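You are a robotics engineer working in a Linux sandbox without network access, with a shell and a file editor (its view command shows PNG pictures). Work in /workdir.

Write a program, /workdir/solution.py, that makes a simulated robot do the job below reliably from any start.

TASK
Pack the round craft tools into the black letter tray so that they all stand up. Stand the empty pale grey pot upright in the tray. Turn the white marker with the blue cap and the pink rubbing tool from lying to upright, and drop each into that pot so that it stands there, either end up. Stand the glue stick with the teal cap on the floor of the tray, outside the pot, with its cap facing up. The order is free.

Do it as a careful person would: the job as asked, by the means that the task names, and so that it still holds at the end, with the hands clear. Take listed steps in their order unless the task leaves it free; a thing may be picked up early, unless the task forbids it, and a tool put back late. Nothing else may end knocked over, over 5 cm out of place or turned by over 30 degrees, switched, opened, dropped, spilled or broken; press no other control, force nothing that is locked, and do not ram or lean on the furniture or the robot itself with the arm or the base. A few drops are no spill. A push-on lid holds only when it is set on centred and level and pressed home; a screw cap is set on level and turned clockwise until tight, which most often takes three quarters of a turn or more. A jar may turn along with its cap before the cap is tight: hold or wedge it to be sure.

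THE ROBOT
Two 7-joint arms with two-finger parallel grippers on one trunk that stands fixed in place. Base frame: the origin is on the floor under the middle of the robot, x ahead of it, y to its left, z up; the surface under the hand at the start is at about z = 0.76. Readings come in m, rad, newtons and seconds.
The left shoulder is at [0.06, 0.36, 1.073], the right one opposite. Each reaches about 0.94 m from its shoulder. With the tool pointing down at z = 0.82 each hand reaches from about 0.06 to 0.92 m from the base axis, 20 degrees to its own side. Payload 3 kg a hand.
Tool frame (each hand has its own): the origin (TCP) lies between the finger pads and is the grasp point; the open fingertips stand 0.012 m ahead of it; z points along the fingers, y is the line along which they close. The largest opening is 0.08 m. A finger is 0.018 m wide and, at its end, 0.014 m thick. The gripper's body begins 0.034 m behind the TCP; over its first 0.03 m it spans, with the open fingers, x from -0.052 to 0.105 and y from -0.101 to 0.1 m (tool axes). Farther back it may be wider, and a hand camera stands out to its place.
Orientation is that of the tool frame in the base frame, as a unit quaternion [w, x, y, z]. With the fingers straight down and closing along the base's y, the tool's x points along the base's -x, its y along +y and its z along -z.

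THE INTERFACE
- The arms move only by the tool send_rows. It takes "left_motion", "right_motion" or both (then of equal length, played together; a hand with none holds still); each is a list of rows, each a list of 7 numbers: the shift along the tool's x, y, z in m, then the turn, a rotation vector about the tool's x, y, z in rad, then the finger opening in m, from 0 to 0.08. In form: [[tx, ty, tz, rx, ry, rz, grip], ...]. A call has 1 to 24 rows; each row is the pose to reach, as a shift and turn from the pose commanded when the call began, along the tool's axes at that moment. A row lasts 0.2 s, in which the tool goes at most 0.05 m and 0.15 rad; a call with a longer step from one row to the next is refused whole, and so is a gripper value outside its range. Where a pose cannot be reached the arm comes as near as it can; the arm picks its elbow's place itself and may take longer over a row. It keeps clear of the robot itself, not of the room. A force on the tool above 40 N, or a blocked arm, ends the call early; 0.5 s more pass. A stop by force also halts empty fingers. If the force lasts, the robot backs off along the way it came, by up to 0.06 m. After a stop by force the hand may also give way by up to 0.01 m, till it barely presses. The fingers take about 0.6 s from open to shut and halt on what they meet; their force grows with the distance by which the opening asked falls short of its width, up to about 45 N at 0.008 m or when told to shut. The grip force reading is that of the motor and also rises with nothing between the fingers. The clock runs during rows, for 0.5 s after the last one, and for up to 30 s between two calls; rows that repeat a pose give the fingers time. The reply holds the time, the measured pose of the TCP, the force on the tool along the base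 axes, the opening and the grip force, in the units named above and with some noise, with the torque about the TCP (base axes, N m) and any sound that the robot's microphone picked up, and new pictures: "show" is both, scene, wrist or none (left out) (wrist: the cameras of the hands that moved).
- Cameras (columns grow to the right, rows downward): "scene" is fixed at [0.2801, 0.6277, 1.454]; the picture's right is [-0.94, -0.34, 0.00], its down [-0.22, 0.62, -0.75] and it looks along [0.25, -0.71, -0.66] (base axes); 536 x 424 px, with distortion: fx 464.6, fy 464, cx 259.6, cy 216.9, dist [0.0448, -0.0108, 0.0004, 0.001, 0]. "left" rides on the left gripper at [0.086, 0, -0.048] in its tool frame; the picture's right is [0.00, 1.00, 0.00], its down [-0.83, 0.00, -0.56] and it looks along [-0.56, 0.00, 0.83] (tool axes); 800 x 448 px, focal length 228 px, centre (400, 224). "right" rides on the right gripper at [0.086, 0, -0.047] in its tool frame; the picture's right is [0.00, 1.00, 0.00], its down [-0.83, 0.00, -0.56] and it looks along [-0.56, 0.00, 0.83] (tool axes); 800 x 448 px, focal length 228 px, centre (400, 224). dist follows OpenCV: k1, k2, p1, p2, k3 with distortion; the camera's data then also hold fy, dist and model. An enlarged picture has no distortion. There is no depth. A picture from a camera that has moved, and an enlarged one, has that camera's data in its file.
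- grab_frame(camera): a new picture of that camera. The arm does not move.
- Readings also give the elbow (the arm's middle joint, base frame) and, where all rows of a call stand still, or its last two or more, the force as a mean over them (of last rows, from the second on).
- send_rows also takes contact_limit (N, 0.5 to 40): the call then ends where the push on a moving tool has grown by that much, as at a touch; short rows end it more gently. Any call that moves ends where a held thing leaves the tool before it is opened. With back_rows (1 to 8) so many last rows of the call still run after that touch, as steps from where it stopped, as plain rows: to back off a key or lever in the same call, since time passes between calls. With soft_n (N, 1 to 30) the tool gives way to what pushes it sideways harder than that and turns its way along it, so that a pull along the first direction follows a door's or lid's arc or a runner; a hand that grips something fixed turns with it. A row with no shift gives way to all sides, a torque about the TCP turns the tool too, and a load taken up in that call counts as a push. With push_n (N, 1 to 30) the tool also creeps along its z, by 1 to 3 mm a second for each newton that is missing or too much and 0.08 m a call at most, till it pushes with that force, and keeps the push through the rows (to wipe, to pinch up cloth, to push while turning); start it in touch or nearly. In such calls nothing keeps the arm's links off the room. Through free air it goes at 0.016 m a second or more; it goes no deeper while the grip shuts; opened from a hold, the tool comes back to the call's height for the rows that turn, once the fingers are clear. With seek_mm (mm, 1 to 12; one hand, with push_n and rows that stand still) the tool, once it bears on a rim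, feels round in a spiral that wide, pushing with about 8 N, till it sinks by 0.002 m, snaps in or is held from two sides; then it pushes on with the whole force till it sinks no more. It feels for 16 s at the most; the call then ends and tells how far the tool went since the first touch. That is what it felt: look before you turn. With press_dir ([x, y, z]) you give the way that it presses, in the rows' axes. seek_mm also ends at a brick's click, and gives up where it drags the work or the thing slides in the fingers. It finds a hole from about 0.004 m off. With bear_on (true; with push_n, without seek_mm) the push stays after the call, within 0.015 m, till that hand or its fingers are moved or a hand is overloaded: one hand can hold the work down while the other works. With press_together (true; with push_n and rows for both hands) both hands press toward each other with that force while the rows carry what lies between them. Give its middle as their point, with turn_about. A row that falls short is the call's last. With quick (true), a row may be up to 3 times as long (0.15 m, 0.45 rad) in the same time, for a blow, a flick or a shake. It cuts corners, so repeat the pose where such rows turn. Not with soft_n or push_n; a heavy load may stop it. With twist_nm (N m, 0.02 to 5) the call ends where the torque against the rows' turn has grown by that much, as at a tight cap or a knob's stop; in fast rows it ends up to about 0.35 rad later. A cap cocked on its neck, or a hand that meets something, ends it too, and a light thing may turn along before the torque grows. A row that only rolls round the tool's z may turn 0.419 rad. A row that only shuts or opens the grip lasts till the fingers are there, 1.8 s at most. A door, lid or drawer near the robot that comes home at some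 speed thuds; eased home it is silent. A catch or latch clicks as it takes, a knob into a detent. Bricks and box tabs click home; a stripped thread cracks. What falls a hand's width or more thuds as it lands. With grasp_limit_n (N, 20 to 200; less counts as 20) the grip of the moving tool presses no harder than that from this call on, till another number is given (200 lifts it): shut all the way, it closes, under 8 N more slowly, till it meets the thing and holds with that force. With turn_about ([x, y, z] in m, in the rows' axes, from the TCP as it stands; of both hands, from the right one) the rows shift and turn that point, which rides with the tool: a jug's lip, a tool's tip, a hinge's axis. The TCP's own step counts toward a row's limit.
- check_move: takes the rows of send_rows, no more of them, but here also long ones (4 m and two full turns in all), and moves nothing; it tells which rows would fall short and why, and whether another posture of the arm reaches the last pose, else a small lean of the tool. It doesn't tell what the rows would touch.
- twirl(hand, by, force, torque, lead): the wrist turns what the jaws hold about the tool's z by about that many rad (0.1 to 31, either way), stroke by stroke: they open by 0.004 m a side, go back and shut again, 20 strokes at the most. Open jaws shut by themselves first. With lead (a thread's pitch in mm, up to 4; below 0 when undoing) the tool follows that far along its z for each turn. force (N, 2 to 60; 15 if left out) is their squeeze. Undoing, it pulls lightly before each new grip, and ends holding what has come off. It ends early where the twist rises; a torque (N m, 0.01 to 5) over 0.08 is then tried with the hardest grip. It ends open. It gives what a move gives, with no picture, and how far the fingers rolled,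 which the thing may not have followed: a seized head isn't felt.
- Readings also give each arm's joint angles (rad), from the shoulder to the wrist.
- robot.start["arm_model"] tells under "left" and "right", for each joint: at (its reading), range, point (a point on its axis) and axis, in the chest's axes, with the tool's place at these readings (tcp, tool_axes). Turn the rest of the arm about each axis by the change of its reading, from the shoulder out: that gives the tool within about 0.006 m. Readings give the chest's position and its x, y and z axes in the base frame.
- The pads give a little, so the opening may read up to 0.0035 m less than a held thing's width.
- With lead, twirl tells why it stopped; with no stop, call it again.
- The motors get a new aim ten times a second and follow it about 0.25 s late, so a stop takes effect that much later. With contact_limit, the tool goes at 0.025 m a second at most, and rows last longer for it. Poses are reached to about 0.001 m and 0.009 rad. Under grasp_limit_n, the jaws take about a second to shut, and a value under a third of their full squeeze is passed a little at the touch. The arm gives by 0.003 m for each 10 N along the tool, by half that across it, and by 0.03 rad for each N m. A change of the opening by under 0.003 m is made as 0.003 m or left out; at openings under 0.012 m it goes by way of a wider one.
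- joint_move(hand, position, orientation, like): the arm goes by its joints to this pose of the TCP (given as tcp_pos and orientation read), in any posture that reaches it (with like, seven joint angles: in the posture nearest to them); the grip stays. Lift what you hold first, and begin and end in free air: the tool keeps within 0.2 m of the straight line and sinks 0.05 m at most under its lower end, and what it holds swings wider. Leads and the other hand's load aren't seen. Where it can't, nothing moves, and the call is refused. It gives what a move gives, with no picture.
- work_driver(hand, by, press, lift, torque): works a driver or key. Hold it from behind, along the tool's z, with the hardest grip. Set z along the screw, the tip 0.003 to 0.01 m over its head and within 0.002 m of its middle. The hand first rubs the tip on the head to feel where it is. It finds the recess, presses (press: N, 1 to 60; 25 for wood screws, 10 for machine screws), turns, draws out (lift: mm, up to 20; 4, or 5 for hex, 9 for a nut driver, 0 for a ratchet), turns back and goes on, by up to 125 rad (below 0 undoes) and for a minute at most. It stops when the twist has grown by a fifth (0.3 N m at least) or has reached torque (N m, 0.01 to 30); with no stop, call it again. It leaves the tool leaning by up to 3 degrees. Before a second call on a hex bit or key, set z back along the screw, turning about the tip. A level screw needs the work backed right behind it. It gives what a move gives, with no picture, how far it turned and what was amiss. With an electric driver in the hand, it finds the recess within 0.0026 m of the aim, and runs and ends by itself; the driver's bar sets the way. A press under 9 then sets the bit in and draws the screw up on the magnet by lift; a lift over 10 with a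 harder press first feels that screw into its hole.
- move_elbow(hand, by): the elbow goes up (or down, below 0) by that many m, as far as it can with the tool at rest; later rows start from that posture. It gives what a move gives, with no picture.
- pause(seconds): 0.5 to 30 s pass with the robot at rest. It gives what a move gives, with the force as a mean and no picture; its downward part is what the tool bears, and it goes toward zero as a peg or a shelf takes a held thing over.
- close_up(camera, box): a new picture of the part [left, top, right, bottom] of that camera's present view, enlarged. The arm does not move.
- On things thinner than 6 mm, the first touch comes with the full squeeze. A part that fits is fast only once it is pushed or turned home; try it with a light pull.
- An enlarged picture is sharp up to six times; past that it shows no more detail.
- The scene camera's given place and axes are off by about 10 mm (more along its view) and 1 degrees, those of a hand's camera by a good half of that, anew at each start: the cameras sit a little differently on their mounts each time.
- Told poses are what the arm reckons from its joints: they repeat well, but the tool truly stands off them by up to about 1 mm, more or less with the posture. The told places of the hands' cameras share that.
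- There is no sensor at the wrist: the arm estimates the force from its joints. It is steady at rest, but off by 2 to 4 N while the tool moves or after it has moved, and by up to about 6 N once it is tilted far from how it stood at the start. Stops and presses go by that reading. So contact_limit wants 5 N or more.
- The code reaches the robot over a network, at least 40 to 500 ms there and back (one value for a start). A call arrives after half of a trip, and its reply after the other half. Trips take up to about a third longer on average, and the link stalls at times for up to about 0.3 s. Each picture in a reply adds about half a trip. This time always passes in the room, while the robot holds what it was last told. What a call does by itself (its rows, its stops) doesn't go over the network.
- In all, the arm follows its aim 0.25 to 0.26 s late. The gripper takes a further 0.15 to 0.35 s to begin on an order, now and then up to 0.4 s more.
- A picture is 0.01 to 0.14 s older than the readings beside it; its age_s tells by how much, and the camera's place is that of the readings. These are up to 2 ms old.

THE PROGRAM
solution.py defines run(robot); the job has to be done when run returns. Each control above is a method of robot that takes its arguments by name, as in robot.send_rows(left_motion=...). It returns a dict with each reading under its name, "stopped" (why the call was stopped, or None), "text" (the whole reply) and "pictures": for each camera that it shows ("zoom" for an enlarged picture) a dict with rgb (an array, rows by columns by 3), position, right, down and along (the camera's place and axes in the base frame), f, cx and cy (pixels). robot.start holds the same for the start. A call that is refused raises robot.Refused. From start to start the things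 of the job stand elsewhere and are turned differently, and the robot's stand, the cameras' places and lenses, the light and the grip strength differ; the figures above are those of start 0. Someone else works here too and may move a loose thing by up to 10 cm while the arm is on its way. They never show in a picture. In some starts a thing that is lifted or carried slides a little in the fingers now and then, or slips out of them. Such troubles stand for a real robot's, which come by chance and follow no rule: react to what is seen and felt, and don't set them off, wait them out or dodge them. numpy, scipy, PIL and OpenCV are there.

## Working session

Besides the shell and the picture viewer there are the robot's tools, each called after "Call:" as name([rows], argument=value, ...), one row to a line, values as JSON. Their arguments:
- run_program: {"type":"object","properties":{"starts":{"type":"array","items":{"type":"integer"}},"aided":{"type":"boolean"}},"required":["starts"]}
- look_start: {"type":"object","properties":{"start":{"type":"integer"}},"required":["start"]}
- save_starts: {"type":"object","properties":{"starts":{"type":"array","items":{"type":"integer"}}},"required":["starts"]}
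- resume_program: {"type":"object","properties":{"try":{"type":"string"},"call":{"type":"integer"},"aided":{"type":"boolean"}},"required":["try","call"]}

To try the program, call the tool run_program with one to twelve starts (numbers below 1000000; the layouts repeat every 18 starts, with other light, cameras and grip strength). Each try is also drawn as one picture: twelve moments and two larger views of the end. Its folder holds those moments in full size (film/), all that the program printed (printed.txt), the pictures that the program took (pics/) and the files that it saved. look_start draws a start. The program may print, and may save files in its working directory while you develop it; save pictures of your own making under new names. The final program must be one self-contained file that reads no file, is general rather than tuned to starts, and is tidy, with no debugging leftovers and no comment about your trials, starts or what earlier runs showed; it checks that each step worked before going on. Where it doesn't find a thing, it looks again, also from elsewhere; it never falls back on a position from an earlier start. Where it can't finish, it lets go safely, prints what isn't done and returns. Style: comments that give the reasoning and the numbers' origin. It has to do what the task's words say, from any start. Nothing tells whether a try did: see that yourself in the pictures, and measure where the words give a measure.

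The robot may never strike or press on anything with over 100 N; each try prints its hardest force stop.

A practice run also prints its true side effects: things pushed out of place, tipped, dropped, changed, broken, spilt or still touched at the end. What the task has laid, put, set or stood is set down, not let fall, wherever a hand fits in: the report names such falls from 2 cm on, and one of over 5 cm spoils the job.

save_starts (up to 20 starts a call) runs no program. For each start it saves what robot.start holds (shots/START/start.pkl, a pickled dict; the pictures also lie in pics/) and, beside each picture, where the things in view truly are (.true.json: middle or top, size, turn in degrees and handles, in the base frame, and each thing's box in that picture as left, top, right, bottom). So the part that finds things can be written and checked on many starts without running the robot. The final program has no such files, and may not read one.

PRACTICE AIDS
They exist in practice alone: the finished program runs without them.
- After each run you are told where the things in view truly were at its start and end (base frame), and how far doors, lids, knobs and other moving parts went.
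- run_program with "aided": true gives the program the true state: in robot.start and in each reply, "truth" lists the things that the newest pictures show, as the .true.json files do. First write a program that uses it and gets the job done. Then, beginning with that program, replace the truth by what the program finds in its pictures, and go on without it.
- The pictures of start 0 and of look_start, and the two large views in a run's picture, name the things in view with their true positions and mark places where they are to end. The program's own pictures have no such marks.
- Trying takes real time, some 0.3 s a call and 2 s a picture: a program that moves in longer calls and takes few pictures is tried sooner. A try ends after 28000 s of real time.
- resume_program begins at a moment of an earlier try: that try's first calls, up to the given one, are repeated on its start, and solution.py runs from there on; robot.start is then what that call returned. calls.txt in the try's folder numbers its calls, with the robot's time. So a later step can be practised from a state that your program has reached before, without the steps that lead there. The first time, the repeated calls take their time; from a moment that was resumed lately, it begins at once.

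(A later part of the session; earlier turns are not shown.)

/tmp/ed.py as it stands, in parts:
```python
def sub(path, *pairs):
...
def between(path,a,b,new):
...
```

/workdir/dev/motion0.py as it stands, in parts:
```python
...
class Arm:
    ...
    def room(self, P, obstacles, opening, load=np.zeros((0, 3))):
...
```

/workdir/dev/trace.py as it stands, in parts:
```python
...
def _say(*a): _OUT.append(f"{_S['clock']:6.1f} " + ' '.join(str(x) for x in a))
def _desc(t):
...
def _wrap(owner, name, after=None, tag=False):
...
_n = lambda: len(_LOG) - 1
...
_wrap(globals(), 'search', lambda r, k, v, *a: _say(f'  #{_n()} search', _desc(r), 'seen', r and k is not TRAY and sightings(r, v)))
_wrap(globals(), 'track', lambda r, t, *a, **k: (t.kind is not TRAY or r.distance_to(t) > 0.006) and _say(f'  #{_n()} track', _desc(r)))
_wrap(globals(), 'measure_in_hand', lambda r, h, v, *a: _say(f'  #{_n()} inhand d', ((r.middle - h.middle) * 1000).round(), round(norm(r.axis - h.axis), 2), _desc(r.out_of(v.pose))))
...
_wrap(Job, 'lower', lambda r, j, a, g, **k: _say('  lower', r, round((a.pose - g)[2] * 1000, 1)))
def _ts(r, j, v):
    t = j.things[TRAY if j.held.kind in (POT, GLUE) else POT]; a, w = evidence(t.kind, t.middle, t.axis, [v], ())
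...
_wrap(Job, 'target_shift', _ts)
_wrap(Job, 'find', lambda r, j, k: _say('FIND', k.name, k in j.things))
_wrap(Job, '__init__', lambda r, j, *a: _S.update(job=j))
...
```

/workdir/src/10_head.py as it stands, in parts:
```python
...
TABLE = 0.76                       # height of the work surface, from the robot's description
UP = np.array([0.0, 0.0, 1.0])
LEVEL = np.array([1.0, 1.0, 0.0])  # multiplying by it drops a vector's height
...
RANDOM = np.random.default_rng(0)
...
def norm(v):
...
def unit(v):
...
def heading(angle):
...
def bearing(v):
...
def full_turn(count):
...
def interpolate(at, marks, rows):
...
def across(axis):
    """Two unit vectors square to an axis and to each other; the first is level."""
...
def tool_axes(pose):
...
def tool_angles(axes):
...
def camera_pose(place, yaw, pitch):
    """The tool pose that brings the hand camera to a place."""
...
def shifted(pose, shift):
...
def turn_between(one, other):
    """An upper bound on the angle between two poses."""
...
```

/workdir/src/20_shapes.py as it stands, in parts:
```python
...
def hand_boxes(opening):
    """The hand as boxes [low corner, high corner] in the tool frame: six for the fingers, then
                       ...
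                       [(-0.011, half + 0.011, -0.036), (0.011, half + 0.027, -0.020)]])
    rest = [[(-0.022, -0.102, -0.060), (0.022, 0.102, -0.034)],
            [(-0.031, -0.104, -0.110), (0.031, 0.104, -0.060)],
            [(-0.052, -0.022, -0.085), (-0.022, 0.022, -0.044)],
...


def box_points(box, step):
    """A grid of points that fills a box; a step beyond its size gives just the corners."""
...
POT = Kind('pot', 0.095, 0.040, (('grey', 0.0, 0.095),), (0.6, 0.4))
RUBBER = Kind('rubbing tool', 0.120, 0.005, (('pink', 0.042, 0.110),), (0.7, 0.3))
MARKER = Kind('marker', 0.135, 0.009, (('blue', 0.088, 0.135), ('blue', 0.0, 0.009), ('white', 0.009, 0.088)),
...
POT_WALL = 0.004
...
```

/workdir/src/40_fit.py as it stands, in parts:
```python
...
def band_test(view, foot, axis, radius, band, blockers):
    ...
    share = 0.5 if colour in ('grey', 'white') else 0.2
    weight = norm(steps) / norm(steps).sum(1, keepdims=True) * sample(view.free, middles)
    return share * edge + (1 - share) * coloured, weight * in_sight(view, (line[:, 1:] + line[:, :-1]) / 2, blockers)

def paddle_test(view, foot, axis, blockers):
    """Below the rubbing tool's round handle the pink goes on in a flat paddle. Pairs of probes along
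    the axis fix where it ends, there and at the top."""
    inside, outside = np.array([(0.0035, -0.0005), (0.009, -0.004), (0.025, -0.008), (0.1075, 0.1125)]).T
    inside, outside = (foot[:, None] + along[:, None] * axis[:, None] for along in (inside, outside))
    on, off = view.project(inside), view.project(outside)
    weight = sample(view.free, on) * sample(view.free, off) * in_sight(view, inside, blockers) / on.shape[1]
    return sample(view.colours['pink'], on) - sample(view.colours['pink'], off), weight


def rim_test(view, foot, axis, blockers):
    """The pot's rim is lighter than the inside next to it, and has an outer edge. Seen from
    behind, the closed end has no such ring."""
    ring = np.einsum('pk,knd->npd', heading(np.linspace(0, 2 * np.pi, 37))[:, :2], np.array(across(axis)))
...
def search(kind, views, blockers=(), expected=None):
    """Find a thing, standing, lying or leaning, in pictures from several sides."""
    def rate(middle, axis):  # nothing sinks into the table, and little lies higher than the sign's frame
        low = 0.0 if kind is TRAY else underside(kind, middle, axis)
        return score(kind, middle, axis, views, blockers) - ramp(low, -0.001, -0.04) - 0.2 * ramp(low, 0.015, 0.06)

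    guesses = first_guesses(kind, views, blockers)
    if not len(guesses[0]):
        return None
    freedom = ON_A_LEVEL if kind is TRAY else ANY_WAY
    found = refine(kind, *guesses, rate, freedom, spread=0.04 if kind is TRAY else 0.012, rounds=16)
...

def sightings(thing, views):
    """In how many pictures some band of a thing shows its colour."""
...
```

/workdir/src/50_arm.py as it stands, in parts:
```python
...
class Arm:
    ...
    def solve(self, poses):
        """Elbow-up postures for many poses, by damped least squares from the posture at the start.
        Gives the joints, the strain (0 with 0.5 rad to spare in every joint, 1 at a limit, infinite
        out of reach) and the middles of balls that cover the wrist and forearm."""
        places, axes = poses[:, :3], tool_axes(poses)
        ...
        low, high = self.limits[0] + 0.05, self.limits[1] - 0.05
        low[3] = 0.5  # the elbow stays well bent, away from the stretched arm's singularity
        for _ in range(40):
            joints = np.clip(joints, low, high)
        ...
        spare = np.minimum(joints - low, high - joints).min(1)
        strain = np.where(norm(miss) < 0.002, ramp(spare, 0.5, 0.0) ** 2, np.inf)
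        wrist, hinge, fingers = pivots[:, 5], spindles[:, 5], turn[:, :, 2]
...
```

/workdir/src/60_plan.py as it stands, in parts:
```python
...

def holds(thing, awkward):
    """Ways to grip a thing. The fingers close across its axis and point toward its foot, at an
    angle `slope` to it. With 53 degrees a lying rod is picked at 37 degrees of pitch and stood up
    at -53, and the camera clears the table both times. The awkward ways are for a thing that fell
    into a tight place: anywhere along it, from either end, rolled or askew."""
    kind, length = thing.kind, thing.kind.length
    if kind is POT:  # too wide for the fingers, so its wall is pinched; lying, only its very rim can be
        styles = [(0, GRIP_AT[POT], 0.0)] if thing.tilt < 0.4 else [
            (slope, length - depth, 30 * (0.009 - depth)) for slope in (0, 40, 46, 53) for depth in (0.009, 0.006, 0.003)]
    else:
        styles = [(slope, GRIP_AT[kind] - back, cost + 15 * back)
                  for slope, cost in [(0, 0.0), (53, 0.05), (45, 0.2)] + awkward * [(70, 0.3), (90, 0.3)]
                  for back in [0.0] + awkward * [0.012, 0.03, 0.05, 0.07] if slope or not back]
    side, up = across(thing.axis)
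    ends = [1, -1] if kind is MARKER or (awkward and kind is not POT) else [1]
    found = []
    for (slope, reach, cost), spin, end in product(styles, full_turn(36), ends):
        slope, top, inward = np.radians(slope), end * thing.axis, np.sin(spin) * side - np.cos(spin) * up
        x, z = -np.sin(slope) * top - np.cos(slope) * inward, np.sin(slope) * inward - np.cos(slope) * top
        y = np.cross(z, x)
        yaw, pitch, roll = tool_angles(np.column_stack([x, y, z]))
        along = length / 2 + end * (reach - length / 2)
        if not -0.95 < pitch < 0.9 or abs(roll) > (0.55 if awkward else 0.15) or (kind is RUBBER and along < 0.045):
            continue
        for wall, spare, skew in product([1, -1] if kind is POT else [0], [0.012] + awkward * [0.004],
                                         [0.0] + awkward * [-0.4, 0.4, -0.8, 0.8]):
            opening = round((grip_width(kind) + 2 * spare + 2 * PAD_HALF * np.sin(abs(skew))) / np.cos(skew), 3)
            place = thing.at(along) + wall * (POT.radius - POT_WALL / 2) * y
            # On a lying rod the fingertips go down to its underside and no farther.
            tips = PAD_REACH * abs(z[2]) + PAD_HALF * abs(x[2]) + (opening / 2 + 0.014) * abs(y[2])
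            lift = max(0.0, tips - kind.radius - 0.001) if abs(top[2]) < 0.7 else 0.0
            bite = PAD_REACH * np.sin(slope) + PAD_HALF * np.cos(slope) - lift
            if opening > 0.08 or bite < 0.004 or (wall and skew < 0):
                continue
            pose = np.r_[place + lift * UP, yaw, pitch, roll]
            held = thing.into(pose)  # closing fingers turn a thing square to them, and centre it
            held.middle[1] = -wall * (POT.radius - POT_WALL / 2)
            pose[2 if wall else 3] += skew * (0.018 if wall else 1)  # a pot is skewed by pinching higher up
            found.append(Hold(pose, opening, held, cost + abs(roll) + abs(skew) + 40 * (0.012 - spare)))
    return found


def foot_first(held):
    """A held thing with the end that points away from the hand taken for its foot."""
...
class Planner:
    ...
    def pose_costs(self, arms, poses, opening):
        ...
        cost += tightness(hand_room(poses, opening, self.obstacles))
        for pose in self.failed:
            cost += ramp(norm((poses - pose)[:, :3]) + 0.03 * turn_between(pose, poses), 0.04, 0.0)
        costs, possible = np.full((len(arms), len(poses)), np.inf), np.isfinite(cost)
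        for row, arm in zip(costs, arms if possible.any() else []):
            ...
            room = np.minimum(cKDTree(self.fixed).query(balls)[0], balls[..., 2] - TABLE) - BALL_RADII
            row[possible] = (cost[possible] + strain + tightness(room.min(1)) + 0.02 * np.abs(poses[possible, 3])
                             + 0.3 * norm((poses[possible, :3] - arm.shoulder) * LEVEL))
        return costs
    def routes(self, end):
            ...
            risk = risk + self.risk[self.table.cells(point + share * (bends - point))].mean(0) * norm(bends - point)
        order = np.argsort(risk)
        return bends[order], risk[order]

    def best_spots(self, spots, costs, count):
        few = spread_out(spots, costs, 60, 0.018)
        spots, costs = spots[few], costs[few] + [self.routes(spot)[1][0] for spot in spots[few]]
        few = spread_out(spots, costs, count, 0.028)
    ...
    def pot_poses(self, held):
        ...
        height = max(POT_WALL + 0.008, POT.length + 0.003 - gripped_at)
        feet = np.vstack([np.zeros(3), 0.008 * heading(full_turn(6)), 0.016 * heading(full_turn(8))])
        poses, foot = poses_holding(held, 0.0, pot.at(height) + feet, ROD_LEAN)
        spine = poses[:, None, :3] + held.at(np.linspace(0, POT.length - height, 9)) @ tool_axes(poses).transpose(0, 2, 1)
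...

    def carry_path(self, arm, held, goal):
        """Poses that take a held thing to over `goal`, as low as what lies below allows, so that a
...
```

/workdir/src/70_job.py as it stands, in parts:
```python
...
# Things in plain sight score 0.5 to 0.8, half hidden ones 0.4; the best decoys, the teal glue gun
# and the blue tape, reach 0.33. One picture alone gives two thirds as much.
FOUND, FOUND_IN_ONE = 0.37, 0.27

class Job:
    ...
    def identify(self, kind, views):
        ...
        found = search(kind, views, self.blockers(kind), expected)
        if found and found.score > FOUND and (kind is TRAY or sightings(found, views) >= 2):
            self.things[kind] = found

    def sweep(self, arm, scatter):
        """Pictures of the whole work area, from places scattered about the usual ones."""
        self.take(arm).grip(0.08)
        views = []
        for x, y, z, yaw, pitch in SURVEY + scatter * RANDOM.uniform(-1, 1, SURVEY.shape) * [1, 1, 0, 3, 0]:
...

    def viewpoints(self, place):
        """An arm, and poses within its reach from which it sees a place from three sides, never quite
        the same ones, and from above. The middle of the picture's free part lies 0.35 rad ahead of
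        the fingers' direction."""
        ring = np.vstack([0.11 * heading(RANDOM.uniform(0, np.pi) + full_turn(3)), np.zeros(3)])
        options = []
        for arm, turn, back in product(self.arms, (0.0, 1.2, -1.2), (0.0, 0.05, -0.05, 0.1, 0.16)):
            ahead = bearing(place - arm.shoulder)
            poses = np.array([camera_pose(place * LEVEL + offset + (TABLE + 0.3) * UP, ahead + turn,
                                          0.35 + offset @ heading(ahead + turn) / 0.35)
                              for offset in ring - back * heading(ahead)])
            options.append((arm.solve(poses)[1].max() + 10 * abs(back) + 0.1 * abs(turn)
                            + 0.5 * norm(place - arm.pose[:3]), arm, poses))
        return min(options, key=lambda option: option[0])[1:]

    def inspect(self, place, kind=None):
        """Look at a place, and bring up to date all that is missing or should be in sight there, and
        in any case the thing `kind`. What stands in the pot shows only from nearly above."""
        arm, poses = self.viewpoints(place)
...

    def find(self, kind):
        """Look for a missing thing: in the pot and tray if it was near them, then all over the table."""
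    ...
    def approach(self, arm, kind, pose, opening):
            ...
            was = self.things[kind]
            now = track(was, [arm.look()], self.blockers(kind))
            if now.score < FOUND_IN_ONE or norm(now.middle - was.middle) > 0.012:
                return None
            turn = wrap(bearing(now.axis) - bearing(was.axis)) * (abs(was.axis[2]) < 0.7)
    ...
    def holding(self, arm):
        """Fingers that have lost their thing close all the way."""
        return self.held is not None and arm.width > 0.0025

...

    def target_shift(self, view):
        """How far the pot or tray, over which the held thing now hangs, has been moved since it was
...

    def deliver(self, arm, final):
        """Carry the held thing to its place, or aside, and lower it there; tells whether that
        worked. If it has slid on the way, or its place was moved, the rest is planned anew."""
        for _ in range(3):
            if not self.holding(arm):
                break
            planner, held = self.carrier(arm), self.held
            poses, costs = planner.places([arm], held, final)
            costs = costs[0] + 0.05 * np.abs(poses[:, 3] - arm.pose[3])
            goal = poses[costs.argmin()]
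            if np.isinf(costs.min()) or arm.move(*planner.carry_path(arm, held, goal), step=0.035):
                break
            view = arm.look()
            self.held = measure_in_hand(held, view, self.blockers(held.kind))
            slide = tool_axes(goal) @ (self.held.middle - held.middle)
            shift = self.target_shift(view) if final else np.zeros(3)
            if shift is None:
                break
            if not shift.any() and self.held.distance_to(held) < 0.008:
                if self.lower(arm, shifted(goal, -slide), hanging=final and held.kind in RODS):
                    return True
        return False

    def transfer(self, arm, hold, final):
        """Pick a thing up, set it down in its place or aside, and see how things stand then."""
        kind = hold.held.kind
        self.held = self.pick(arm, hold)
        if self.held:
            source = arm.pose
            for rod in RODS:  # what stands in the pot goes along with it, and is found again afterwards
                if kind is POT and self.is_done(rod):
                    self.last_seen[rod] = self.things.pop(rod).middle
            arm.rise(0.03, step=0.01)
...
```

```bash
cd /workdir && python - <<'E'
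exec(open('dev/ed.py').read())
P='src/60_plan.py'; J='src/70_job.py'; F='src/40_fit.py'; A='src/50_arm.py'
sub('src/20_shapes.py',"(-0.022, -0.102, -0.060), (0.022, 0.102, -0.034)","(-0.022, -0.104, -0.060), (0.022, 0.104, -0.034)",
 "(-0.031, -0.104, -0.110), (0.031, 0.104, -0.060)","(-0.031, -0.106, -0.110), (0.031, 0.106, -0.060)")
sub(F,"weight = norm(steps) / norm(steps).sum(1, keepdims=True) * sample","weight = norm(steps) / (norm(steps).sum(1, keepdims=True) + 1e-9) * sample",
"""    def rate(middle, axis):  # nothing sinks into the table, and little lies higher than the sign's frame
        low = 0.0 if kind is TRAY else underside(kind, middle, axis)
        return score(kind, middle, axis, views, blockers) - ramp(low, -0.001, -0.04) - 0.2 * ramp(low, 0.015, 0.06)
""","""    def rate(middle, axis):
        # Nothing sinks into the table, little lies higher than the sign's frame, and in the tray,
        # where a pale thing looks larger and so nearer, it is likely to rest on the floor.
        low = 0.0 if kind is TRAY else underside(kind, middle, axis)
        in_tray = sum(depth_in_tray(thing, middle) > 0 for thing in blockers if thing.kind is TRAY)
        doubt = ramp(low, -0.001, -0.04) + 0.2 * ramp(low, 0.015, 0.06) + 0.08 * in_tray * ramp(low, TRAY_FLOOR, 0.01)
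        return score(kind, middle, axis, views, blockers) - doubt
""")
between(F,"def paddle_test","def rim_test",'''def paddle_test(view, foot, axis, blockers):
    """Below the rubbing tool's round handle the pink goes on in a flat paddle. Pairs of probes along
    the axis fix where it ends, there and at the top. They are 4 mm wide, as it may be seen edge on."""
    breadth = 0.002 * unit(np.cross(axis, view.place - foot))[:, None]
    pink, weight = [], 1 / 4
    for along in [(0.0035, 0.009, 0.025, 0.1075), (-0.0005, -0.004, -0.008, 0.1125)]:
        probes = foot[:, None] + np.array(along)[:, None] * axis[:, None]
        pink.append(np.max([sample(view.colours['pink'], view.project(probes + k * breadth)) for k in (-1, 0, 1)], 0))
        weight = weight * sample(view.free, view.project(probes)) * in_sight(view, probes, blockers)
    return pink[0] - pink[1], weight


''')
sub(A,"""        Gives the joints, the strain (0 with 0.5 rad to spare in every joint, 1 at a limit, infinite
        out of reach) and the middles of balls that cover the wrist and forearm.\"\"\"""","""        Gives the joints, the strain (0 with 0.5 rad to spare in every joint, 1 at a limit, and 1 more
        for each millimetre out of reach) and the middles of balls that cover the wrist and forearm.\"\"\"""",
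"        low[3] = 0.5  # the elbow stays well bent, away from the stretched arm's singularity\n",
"        low[3], low[5] = 0.5, 0.2  # elbow and wrist stay bent, away from their singularities\n",
"strain = np.where(norm(miss) < 0.002, ramp(spare, 0.5, 0.0) ** 2, np.inf)","strain = ramp(spare, 0.5, 0.0) ** 2 + norm(miss) / 0.001")
between(P,"def holds(thing","def foot_first",'''def holds(thing, awkward):
    """Ways to grip a thing. The fingers close across its axis and point toward its foot, at an
    angle `slope` to it. With 53 degrees a lying rod is picked at 37 degrees of pitch and stood up
    at -53, and the camera clears the table both times. The awkward ways are for a thing that fell
    into a tight place: anywhere along it, from either end, or with the hand rolled."""
    kind, length = thing.kind, thing.kind.length
    if kind is not POT:
        styles = [(slope, GRIP_AT[kind] - back, cost + 15 * back)
                  for slope, cost in [(0, 0.0), (53, 0.05), (45, 0.2)] + awkward * [(70, 0.3), (90, 0.3)]
                  for back in [0.0] + awkward * [0.012, 0.03, 0.05, 0.07] if slope or not back]
    elif thing.tilt < 0.4:  # too wide for the fingers, so its wall is pinched; higher up if it holds a rod
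        styles = [(0, GRIP_AT[POT], 0.0), (0, length - 0.003, 0.5)]
    else:  # lying, only its very rim can be
        styles = [(slope, length - depth, 30 * (0.009 - depth))
                  for slope in (0, 40, 46, 53) for depth in (0.009, 0.006, 0.003)]
    side, up = across(thing.axis)
    ends = [1, -1] if kind is MARKER or (awkward and kind is not POT) else [1]
    walls = np.array([1, -1]) * (POT.radius - POT_WALL / 2) if kind is POT else [0]
    found = []
    for (slope, reach, cost), spin, end in product(styles, full_turn(36), ends):
        slope, top, inward = np.radians(slope), end * thing.axis, np.sin(spin) * side - np.cos(spin) * up
        x, z = -np.sin(slope) * top - np.cos(slope) * inward, np.sin(slope) * inward - np.cos(slope) * top
        y = np.cross(z, x)
        yaw, pitch, roll = tool_angles(np.column_stack([x, y, z]))
        along = length / 2 + end * (reach - length / 2)
        if not -0.95 < pitch < 0.9 or abs(roll) > (0.55 if awkward else 0.15) or (kind is RUBBER and along < 0.045):
            continue
        for wall, spare in product(walls, [0.012] + awkward * [0.004]):
            opening = round(grip_width(kind) + 2 * spare, 3)
            # On a lying rod the fingertips go down to its underside and no farther.
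            tips = PAD_REACH * abs(z[2]) + PAD_HALF * abs(x[2]) + (opening / 2 + 0.014) * abs(y[2])
            lift = max(0.0, tips - kind.radius - 0.001) if abs(top[2]) < 0.7 else 0.0
            bite = PAD_REACH * np.sin(slope) + PAD_HALF * np.cos(slope) - lift
            if bite > 0.004:
                pose = np.r_[thing.at(along) + wall * y + lift * UP, yaw, pitch, roll]
                held = thing.into(pose)
                held.middle[1] = -wall  # the closing fingers centre it
                found.append(Hold(pose, opening, held, cost + abs(roll) + 40 * (0.012 - spare)))
    return found


''')
sub(P,"""        for pose in self.failed:
            cost += ramp(norm((poses - pose)[:, :3]) + 0.03 * turn_between(pose, poses), 0.04, 0.0)
""","""        failures = sum(ramp(norm((poses - pose)[:, :3]) + 0.05 * turn_between(pose, poses), 0.03, 0.01)
                       for pose in self.failed)
        cost += np.where(failures < 2, failures, np.inf)
""","(cost[possible] + strain + tightness","(cost[possible] + np.where(strain < 2, strain, np.inf) + tightness",
"""tightness(room.min(1)) + 0.02 * np.abs(poses[possible, 3])
                             + 0.3""","""tightness(room.min(1))
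                             + 0.02 * np.abs(poses[possible, 3]) + 0.3""",
"""        \"\"\"The bends of two-legged ways to a place, the least risky first, and their risks.\"\"\"""","""        \"\"\"The bends of two-legged ways to a place, and their risks.\"\"\"""",
"""        order = np.argsort(risk)
        return bends[order], risk[order]""","        return bends, risk","self.routes(spot)[1][0]","self.routes(spot)[1].min()")
between(P,"    def carry_path",None,'''    def low_path(self, first, last, held, bend, timing):
        """Poses that take a held thing from one pose by a bend to over another, as low as what lies
        below allows, so that a slip does little harm: 0.03 m over the table, 0.02 m over anything else.
        `timing` tells when the yaw changes, and when the pitch; both are done 0.08 m before the end."""
        hand = np.vstack([box_points(box, 0.02) for box in hand_boxes(grip_width(self.kind))])
        load = np.vstack([hand, held.surface(0.012)])
        heights = cv2.dilate(self.heights, cv2.getStructuringElement(cv2.MORPH_ELLIPSE, (7, 7)))
        heights = np.maximum(heights, TABLE + 0.01 + 0.01 * (self.table.to_clutter < 0.015))
        corners = np.array([held.out_of(first).middle, bend, held.out_of(last).middle]) * LEVEL
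        marks = np.r_[0, np.cumsum(norm(np.diff(corners, axis=0)) + 1e-6)]
        gone, turned = np.linspace(0, marks[-1], 120), max(marks[-1] - 0.08, marks[-1] / 2)
        spans = {'early': (0, min(0.1, turned)), 'evenly': (0, turned), 'late': (max(0, turned - 0.1), turned)}
        yawed, pitched = (ramp(gone, *spans[when]) for when in timing)
        path = np.c_[np.zeros((len(gone), 3)), first[3:] + np.c_[yawed, pitched, pitched] * (last - first)[3:]]
        path[:, :3] = interpolate(gone, marks, corners) - tool_axes(path) @ held.middle * LEVEL
        points = path[:, None, :3] + load @ tool_axes(path).transpose(0, 2, 1)
        needed = (heights[self.table.cells(points)] + 0.02 - points[..., 2]).max(1)
        # Rows of 0.02 m are slow enough that a dropped thing doesn't roll far.
        rows = np.r_[0, np.cumsum(np.maximum(norm(np.diff(path[:, :3], axis=0)) / 0.02,
                                             turn_between(path[:-1], path[1:]) / 0.11) + 1e-6)]
        path[:, 2] = (needed - 0.025 * np.maximum(np.abs(rows - rows[:, None]) - 0.5, 0)).max(1)
        return interpolate(np.linspace(0, rows[-1], int(rows[-1]) + 2), rows, path)

    def carry_path(self, arm, held, goal):
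        """The way to over `goal` with the least risk and strain. By choice, what lies stays lying until near."""
        bends, risks = self.routes(held.out_of(goal).middle)
        timings = list(product(('evenly', 'late', 'early'), ('late', 'early')))
        options = [(risks[i] + 0.02 * (timing[0] != 'evenly') + 0.12 * (timing[1] != 'late'), i, timing)
                   for i in spread_out(bends, risks, 8, 0.07) for timing in timings]
        lowest, best = np.inf, None
        for cost, i, timing in sorted(options):
            if cost < lowest - 0.05:
                path = self.low_path(arm.pose, goal, held, bends[i], timing)
                cost += 0.5 * arm.solve(path[::2])[1].mean()
                if cost < lowest:
                    lowest, best = cost, path
        return best
''')
between(J,"    def viewpoints","    def inspect(self",'''    def viewpoints(self, place):
        """An arm, and four poses within its reach from which it sees a place: well apart, as nearly
        above it as that allows, and never quite the same ones. The middle of the picture's free part
        lies 0.35 rad ahead of the fingers' direction."""
        ring = heading(RANDOM.uniform(0, np.pi) + full_turn(6))
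        offsets = np.vstack([np.zeros(3), 0.11 * ring, 0.2 * ring, 0.3 * ring]).repeat(3, axis=0)
        turns = np.resize([0.0, 1.2, -1.2], len(offsets))
        options = []
        for arm in self.arms:
            poses = np.array([camera_pose(place * LEVEL + offset + (TABLE + 0.3) * UP, yaw,
                                          0.35 + np.arctan(offset @ heading(yaw) / 0.3))
                              for offset, yaw in zip(offsets, bearing(place - arm.shoulder) + turns)])
            costs = 0.5 * arm.solve(poses)[1] + 5 * norm(offsets) + 0.15 * np.abs(turns) + (poses[:, 4] > 0.8)
            four = spread_out(offsets * (1 + 0.4 * (norm(offsets) < 0.15))[:, None], costs, 4, 0.15)
            options.append((costs[four].sum() + norm(place - arm.pose[:3]), arm, poses[four]))
        return min(options, key=lambda option: option[0])[1:]

''')
sub(J,"""        offsets = np.vstack([np.zeros(3), 0.11 * ring, 0.2 * ring, 0.3 * ring]).repeat(3, axis=0)""",
"""        offsets = np.vstack([np.zeros(3), 0.12 * ring, 0.21 * ring, 0.3 * ring]).repeat(3, axis=0)""",
"full_turn(6))\n        offsets","full_turn(7))\n        offsets",
"spread_out(offsets * (1 + 0.4 * (norm(offsets) < 0.15))[:, None], costs, 4, 0.15)","spread_out(offsets, costs, 4, 0.11)",
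"""        if found and found.score > FOUND and (kind is TRAY or sightings(found, views) >= 2):
            self.things[kind] = found
""","""        if found and found.score > FOUND and (kind is TRAY or sightings(found, views) >= 2):
            self.things[kind] = found
        elif kind in RODS and POT in self.things:
            found = search_pot(kind, views, self.things[POT])
            if found.score > GLIMPSED and sightings(found, views):
                self.things[kind] = found
""",
"""# and the blue tape, reach 0.33. One picture alone gives two thirds as much.
FOUND, FOUND_IN_ONE = 0.37, 0.27""","""# and the blue tape, reach 0.33. One picture alone gives two thirds as much. A place from which the
# thing is gone scores under 0.1.
FOUND, FOUND_IN_ONE, GLIMPSED = 0.37, 0.27, 0.17""",
"""            now = track(was, [arm.look()], self.blockers(kind))
            if now.score < FOUND_IN_ONE or norm(now.middle - was.middle) > 0.012:
""","""            now = self.recheck(was, arm.look(), self.blockers(kind), 0.006)
            if not now or norm(now.middle - was.middle) > 0.012:
""",
"    def find(self, kind):",'''    @staticmethod
    def recheck(thing, view, blockers, spread):
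        """Where a thing is by one more picture: as it was if that shows little of it, None if it is gone."""
        agreement, weight = evidence(thing.kind, thing.middle, thing.axis, [view], blockers)
        now = track(thing, [view], blockers, spread)
        if now.score > max(FOUND_IN_ONE, agreement[0] / (weight[0] + 0.5) + min(0.1, 5 * now.distance_to(thing))):
            return now
        return thing if agreement[0] > GLIMPSED * weight[0] or weight[0] < 0.3 else None

    def find(self, kind):''')
between(J,"    def target_shift","    def transfer",'''    def deliver(self, arm, final):
        """Carry the held thing to its place, or aside, and lower it there; tells whether that
        worked. If it has slid on the way, or the pot under it was moved, the rest is planned anew."""
        kind = self.held.kind
        into_pot = final and kind in RODS
        for _ in range(4):
            if not self.holding(arm):
                break
            planner, held = self.carrier(arm), self.held
            poses, costs = planner.places([arm], held, final)
            costs = costs[0] + 0.05 * np.abs(poses[:, 3] - arm.pose[3])
            if np.isinf(costs.min()):
                break
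            goal = poses[costs.argmin()]
            if arm.move(*planner.carry_path(arm, held, goal), step=0.035):
                self.failed += [goal] * self.holding(arm)
                continue
            view = arm.look()
            self.held = measure_in_hand(held, view, self.blockers(kind))
            change = self.held.distance_to(held)
            if into_pot:
                pot = self.recheck(self.things[POT], view, [self.held.out_of(arm.pose)], 0.05)
                if not pot:
                    break
                if pot.distance_to(self.things[POT]) > 0.008:
                    self.things[POT], change = pot, np.inf
            slide = tool_axes(goal) @ (self.held.middle - held.middle)
            if change < 0.008 and self.lower(arm, shifted(goal, -slide), hanging=into_pot):
                return True
        return False

''')
sub(J,"return self.held is not None and arm.width > 0.0025","return self.held is not None and bool(arm.width > 0.0025)")
sub(F,"def sightings(",'''def search_pot(kind, views, pot):
    """The best fit of a rod that stands in the pot, where the other rod may hide most of it."""
    def rate(middle, axis):
        misplaced = (ramp(norm((middle - pot.middle) * LEVEL), 0.03, 0.05) + ramp(np.abs(axis[:, 2]), 0.8, 0.5)
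                     + ramp(np.abs(underside(kind, middle, axis) - 0.006), 0.005, 0.05))
        return score(kind, middle, axis, views, [pot]) - misplaced

    foot, rim = (pot.at(along) + RANDOM.uniform(-0.03, 0.03, (600, 3)) * LEVEL for along in (POT_WALL, POT.length))
    upward = unit(rim - foot)
    return refine(kind, foot + upward * kind.length / 2, upward * RANDOM.choice([-1, 1], (600, 1)), rate, ANY_WAY)


def sightings(''')
between('dev/trace.py',"def _ts(","_wrap(Job, 'find'","")
sub('dev/trace.py',"_wrap(globals(), 'track', lambda r, t, *a, **k: (t.kind is not TRAY or r.distance_to(t) > 0.006) and _say(f'  #{_n()} track', _desc(r)))",
"""_wrap(globals(), 'search_pot', lambda r, k, v, *a: _say(f'  #{_n()} potsearch', _desc(r), 'seen', sightings(r, v)))
_wrap(globals(), 'track', lambda r, t, *a, **k: t.kind is TRAY and r.distance_to(t) > 0.012 and r.score > .27 and _say(f'  #{_n()} TRAY', _desc(r)))
_rc = Job.recheck
def _recheck(t, v, b, s):
    r = _rc(t, v, b, s); a, w = evidence(t.kind, t.middle, t.axis, [v], b)
    _say(f'  #{_n()} track', _desc(r) if r else 'GONE', 'was %.2f/%.2f' % (a[0], w[0])); return r
Job.recheck = staticmethod(_recheck)""")
E
./build.sh dev/trace.py dev/drop.py; time python dev/rescue_test.py 12 1
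```

```text
1591 solution.py
rubbing tool side PrrnX [ 0.    0.1  -3.14] -> [0. 0.] [ 0.42 -0.31  0.77] 3
rubbing tool side PX [-0.03 -0.1  -3.14] -> [-0.03 -0.1 ] [ 0.61 -0.36  0.77] 2
rubbing tool side PrrnX [-0.04 -0.1  -3.14] -> [-0.04 -0.  ] [ 0.39 -0.25  0.77] 3
pot end rrnX [-0.1   0.01  1.57] -> [-0.03  0.01] [ 0.49 -0.18  0.8 ] 2
pot free nX [-0.03  0.02 -2.79] -> [-0.02 -0.01] [ 0.51 -0.25  0.8 ] 1
pot free nX [-0.01  0.03  2.69] -> [-0.02  0.01] [ 0.52 -0.28  0.8 ] 1
rubbing tool end PX [-0.14 -0.04  1.57] -> [-0.14 -0.04] [ 0.53 -0.49  0.77] 2
glue stick free PX [-0.06 -0.02 -2.97] -> [-0.06 -0.02] [ 0.49 -0.41  0.78] 1
marker side rPrrnX [-0.02  0.09 -3.14] -> [-0.02  0.01] [ 0.38 -0.39  0.77] 5
pot end nX [ 0.1  -0.02  1.57] -> [ 0.04 -0.02] [ 0.47 -0.25  0.8 ] 1
rubbing tool free PX [-0.08 -0.08  0.07] -> [-0.08 -0.08] [ 0.37 -0.4   0.77] 2
pot free X [-0.03 -0.    1.26] -> [-0.03 -0.  ] [ 0.42 -0.32  0.8 ] 0
rubbing tool side PrrnX [-0.05  0.1   0.  ] -> [-0.05  0.  ] [ 0.4  -0.22  0.77] 4
rubbing tool side PrrnX [-0.01 -0.1  -3.14] -> [-0.01 -0.  ] [ 0.44 -0.42  0.77] 4
pot side rrnX [-0.05  0.06 -3.14] -> [-0.05 -0.01] [ 0.4  -0.26  0.8 ] 2
rub e:Ax1 e:PXx1 f:Ax2 f:PAx1 f:PXx1 f:PrAx1 s:PXx1 s:PrrnXx4
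mar e:PAx1 f:Ax5 f:PAx3 f:rrPnAx1 s:PrrnAx1 s:rPrrnXx1
glu e:Ax1 e:PrrrrAx1 e:rPAx2 f:Ax3 f:PAx1 f:PXx1 f:PrrrAx1 s:PrrrnAx1 s:rrrPnAx1
pot e:nXx1 e:rrnXx1 f:Ax3 f:Xx1 f:nXx2 s:rrAx1 s:rrnAx2 s:rrnXx1
real	1m40.053s
user	1m39.988s
sys	0m0.180s
```

```bash
cd /workdir && wc -l src/*.py && cat build.sh && cat src/10_head.py src/20_shapes.py
```

```text
   93 src/10_head.py
  116 src/20_shapes.py
   85 src/30_view.py
  105 src/35_survey.py
  277 src/40_fit.py
  129 src/50_arm.py
  344 src/60_plan.py
  354 src/70_job.py
 1503 total
#!/bin/sh
# usage: ./build.sh [extra dev pieces]
cd /workdir && cat src/*.py "$@" > solution.py && python -m py_compile solution.py && wc -l solution.py
"""Pack the round craft tools into the letter tray so that they all stand up.

Each hand first looks at the table from five sides, which calibrates its camera and finds the
tray and the four things. Then one thing after the other is found afresh, gripped, carried low,
measured in the hand, set down and checked. Every step starts from what is seen at that moment,
so a thing that was moved, slid or fell is simply dealt with again where it now is.

Lengths are in metres and angles in radians. A tool pose is [x, y, z, yaw, pitch, roll]: with
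all angles zero the fingers point down and the camera looks ahead; pitch lifts the camera's side.
"""
from dataclasses import dataclass
from functools import cached_property
from itertools import combinations, product

import cv2
import numpy as np
from scipy.optimize import least_squares
from scipy.spatial import cKDTree
from scipy.spatial.transform import Rotation

TABLE = 0.76                       # height of the work surface, from the robot's description
UP = np.array([0.0, 0.0, 1.0])
LEVEL = np.array([1.0, 1.0, 0.0])  # multiplying by it drops a vector's height
FINGERS_DOWN = np.diag([-1.0, 1.0, -1.0])
CAMERA_ON_TOOL = np.array([0.086, 0.0, -0.048])
RANDOM = np.random.default_rng(0)


# ---------------------------------------------------------------------------------- geometry

def norm(v):
    return np.linalg.norm(v, axis=-1)


def unit(v):
    return v / (norm(v)[..., None] + 1e-12)


def dot(a, b):
    return (a * b).sum(-1)


def heading(angle):
    return np.stack([np.cos(angle), np.sin(angle), np.zeros_like(angle)], -1)


def bearing(v):
    return np.arctan2(v[..., 1], v[..., 0])


def wrap(angle):
    return (angle + np.pi) % (2 * np.pi) - np.pi


def full_turn(count):
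    return np.arange(count) * 2 * np.pi / count


def interpolate(at, marks, rows):
    return np.column_stack([np.interp(at, marks, column) for column in rows.T])


def across(axis):
    """Two unit vectors square to an axis and to each other; the first is level."""
    side = heading(bearing(axis) + np.pi / 2)
    return side, np.cross(axis, side)


def tool_axes(pose):
    return Rotation.from_euler('ZYX', pose[..., 3:]).as_matrix() @ FINGERS_DOWN


def tool_angles(axes):
    m = axes @ FINGERS_DOWN
    return np.stack([np.arctan2(m[..., 1, 0], m[..., 0, 0]), -np.arcsin(np.clip(m[..., 2, 0], -1, 1)),
                     np.arctan2(m[..., 2, 1], m[..., 2, 2])], -1)


def camera_pose(place, yaw, pitch):
    """The tool pose that brings the hand camera to a place."""
    pose = np.array([*place, yaw, pitch, 0.0])
    pose[:3] -= tool_axes(pose) @ CAMERA_ON_TOOL
    return pose


def shifted(pose, shift):
    return pose + np.concatenate([shift, np.zeros_like(shift)], -1)


def turn_between(one, other):
    """An upper bound on the angle between two poses."""
    change = other - one
    return norm(change[..., 3:5]) + np.abs(change[..., 5])


# ------------------------------------------------------------------------------------ shapes

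def hand_boxes(opening):
    """The hand as boxes [low corner, high corner] in the tool frame: six for the fingers, then
    the body, its wider back, the cable box, the camera and its bracket. The sizes are from the
    robot's description, with the details measured in pictures of the hand."""
    half = opening / 2
    finger = np.array([[(-0.009, half, -0.008), (0.009, half + 0.014, 0.012)],
                       [(-0.010, half + 0.007, -0.020), (0.010, half + 0.022, -0.008)],
                       [(-0.011, half + 0.011, -0.036), (0.011, half + 0.027, -0.020)]])
    rest = [[(-0.022, -0.104, -0.060), (0.022, 0.104, -0.034)],
            [(-0.031, -0.106, -0.110), (0.031, 0.106, -0.060)],
            [(-0.052, -0.022, -0.085), (-0.022, 0.022, -0.044)],
            [(0.075, -0.014, -0.085), (0.112, 0.014, -0.047)],
            [(0.022, -0.014, -0.110), (0.090, 0.014, -0.070)]]
    return np.sort(np.vstack([finger, finger * [1, -1, 1], rest]), axis=1)


def box_points(box, step):
    """A grid of points that fills a box; a step beyond its size gives just the corners."""
    lines = [np.linspace(a, b, int(np.ceil((b - a) / step)) + 1) for a, b in zip(*box)]
    return np.stack(np.meshgrid(*lines), -1).reshape(-1, 3)


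@dataclass(frozen=True)
class Kind:
    """A thing's build. Bands are (colour, from, to), measured along its axis from the foot. Shares
    tell how much each band, and then the test of a rim, paddle or wall, counts in finding it."""
    name: str
    length: float
    radius: float
    bands: tuple
    shares: tuple

    @property
    def vivid(self):
        return [band for band in self.bands if band[0] != 'white']

    @property
    def mark(self):
        """The middle of the main band: the place on a thing that pictures fix best."""
        return np.mean(self.bands[0][1:]) if self.bands else self.length / 2


# All sizes were measured in calibrated pictures and by the opening of the fingers.
POT = Kind('pot', 0.095, 0.040, (('grey', 0.0, 0.095),), (0.6, 0.4))
RUBBER = Kind('rubbing tool', 0.120, 0.005, (('pink', 0.042, 0.110),), (0.7, 0.3))
MARKER = Kind('marker', 0.135, 0.009, (('blue', 0.088, 0.135), ('blue', 0.0, 0.009), ('white', 0.009, 0.088)),
              (0.45, 0.25, 0.3))
GLUE = Kind('glue stick', 0.097, 0.012, (('teal', 0.060, 0.095), ('white', 0.0195, 0.060), ('white', 0.0, 0.016)),
            (0.6, 0.25, 0.15))
TRAY = Kind('tray', 0.300, 0.110, (), (1.0,))  # its radius is half its width; its axis points to the open end
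RODS = (RUBBER, MARKER)
POT_WALL = 0.004
TRAY_HEIGHT, TRAY_FLOOR, TRAY_LIP, TRAY_GAP = 0.065, 0.004, 0.012, 0.078  # gap: half the opening
TRAY_FLARE = 0.08  # the walls lean out by this much for each metre of height


@dataclass(eq=False)
class Thing:
    """Where a thing is: its middle, and its axis from the foot to the cap, tip or mouth."""
    kind: Kind
    middle: np.ndarray
    axis: np.ndarray
    score: float = 0.0

    def at(self, along):
        return self.middle + np.multiply.outer(along - self.kind.length / 2, self.axis)

    @property
    def tilt(self):
        return np.arccos(np.clip(self.axis[2], -1, 1))

    @property
    def mark(self):
        return self.at(self.kind.mark)

    @property
    def ends(self):
        return self.at(np.array([0.0, self.kind.length]))

    def into(self, pose):
        """The same thing, told in the frame of a tool at that pose."""
        axes = tool_axes(pose)
        return Thing(self.kind, (self.middle - pose[:3]) @ axes, self.axis @ axes, self.score)

    def out_of(self, pose):
        axes = tool_axes(pose)
        return Thing(self.kind, pose[:3] + axes @ self.middle, axes @ self.axis, self.score)

    def distance_to(self, other):
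        return norm(self.ends - other.ends).max()

    def surface(self, step=0.007):
        """Points on its surface, closer together than a finger is thick."""
        side, up = across(self.axis)
        length, radius = self.kind.length, self.kind.radius
        if self.kind is TRAY:
            x, y, z = length / 2, radius, TRAY_HEIGHT
            plates = [[(-x, y, 0), (x, y, z)], [(-x, -y, 0), (x, -y, z)], [(-x, -y, 0), (-x, y, z)],
                      [(x, TRAY_GAP, 0), (x, y, z)], [(x, -y, 0), (x, -TRAY_GAP, z)],
                      [(x, -y, 0), (x, y, TRAY_LIP)]]
            points = np.vstack([box_points(plate, step) for plate in plates])
            points[:, :2] *= 1 - (0.0015 + TRAY_FLARE * (z - points[:, 2:])) / [x, y]  # mid-wall
            return self.middle + points @ [self.axis, side, up]
        ring = heading(full_turn(int(2 * np.pi * radius / step) + 4))[:, :2] @ [side, up] * radius
        return (self.at(np.linspace(0, length, int(length / step) + 2))[:, None] + ring).reshape(-1, 3)


def depth_in_tray(tray, points):
    """How far points are inside the tray's walls, seen from above; below zero is outside."""
    offset = points - tray.middle
    return np.minimum(TRAY.length / 2 - np.abs(offset @ tray.axis),
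                      TRAY.radius - np.abs(offset @ across(tray.axis)[0]))
```

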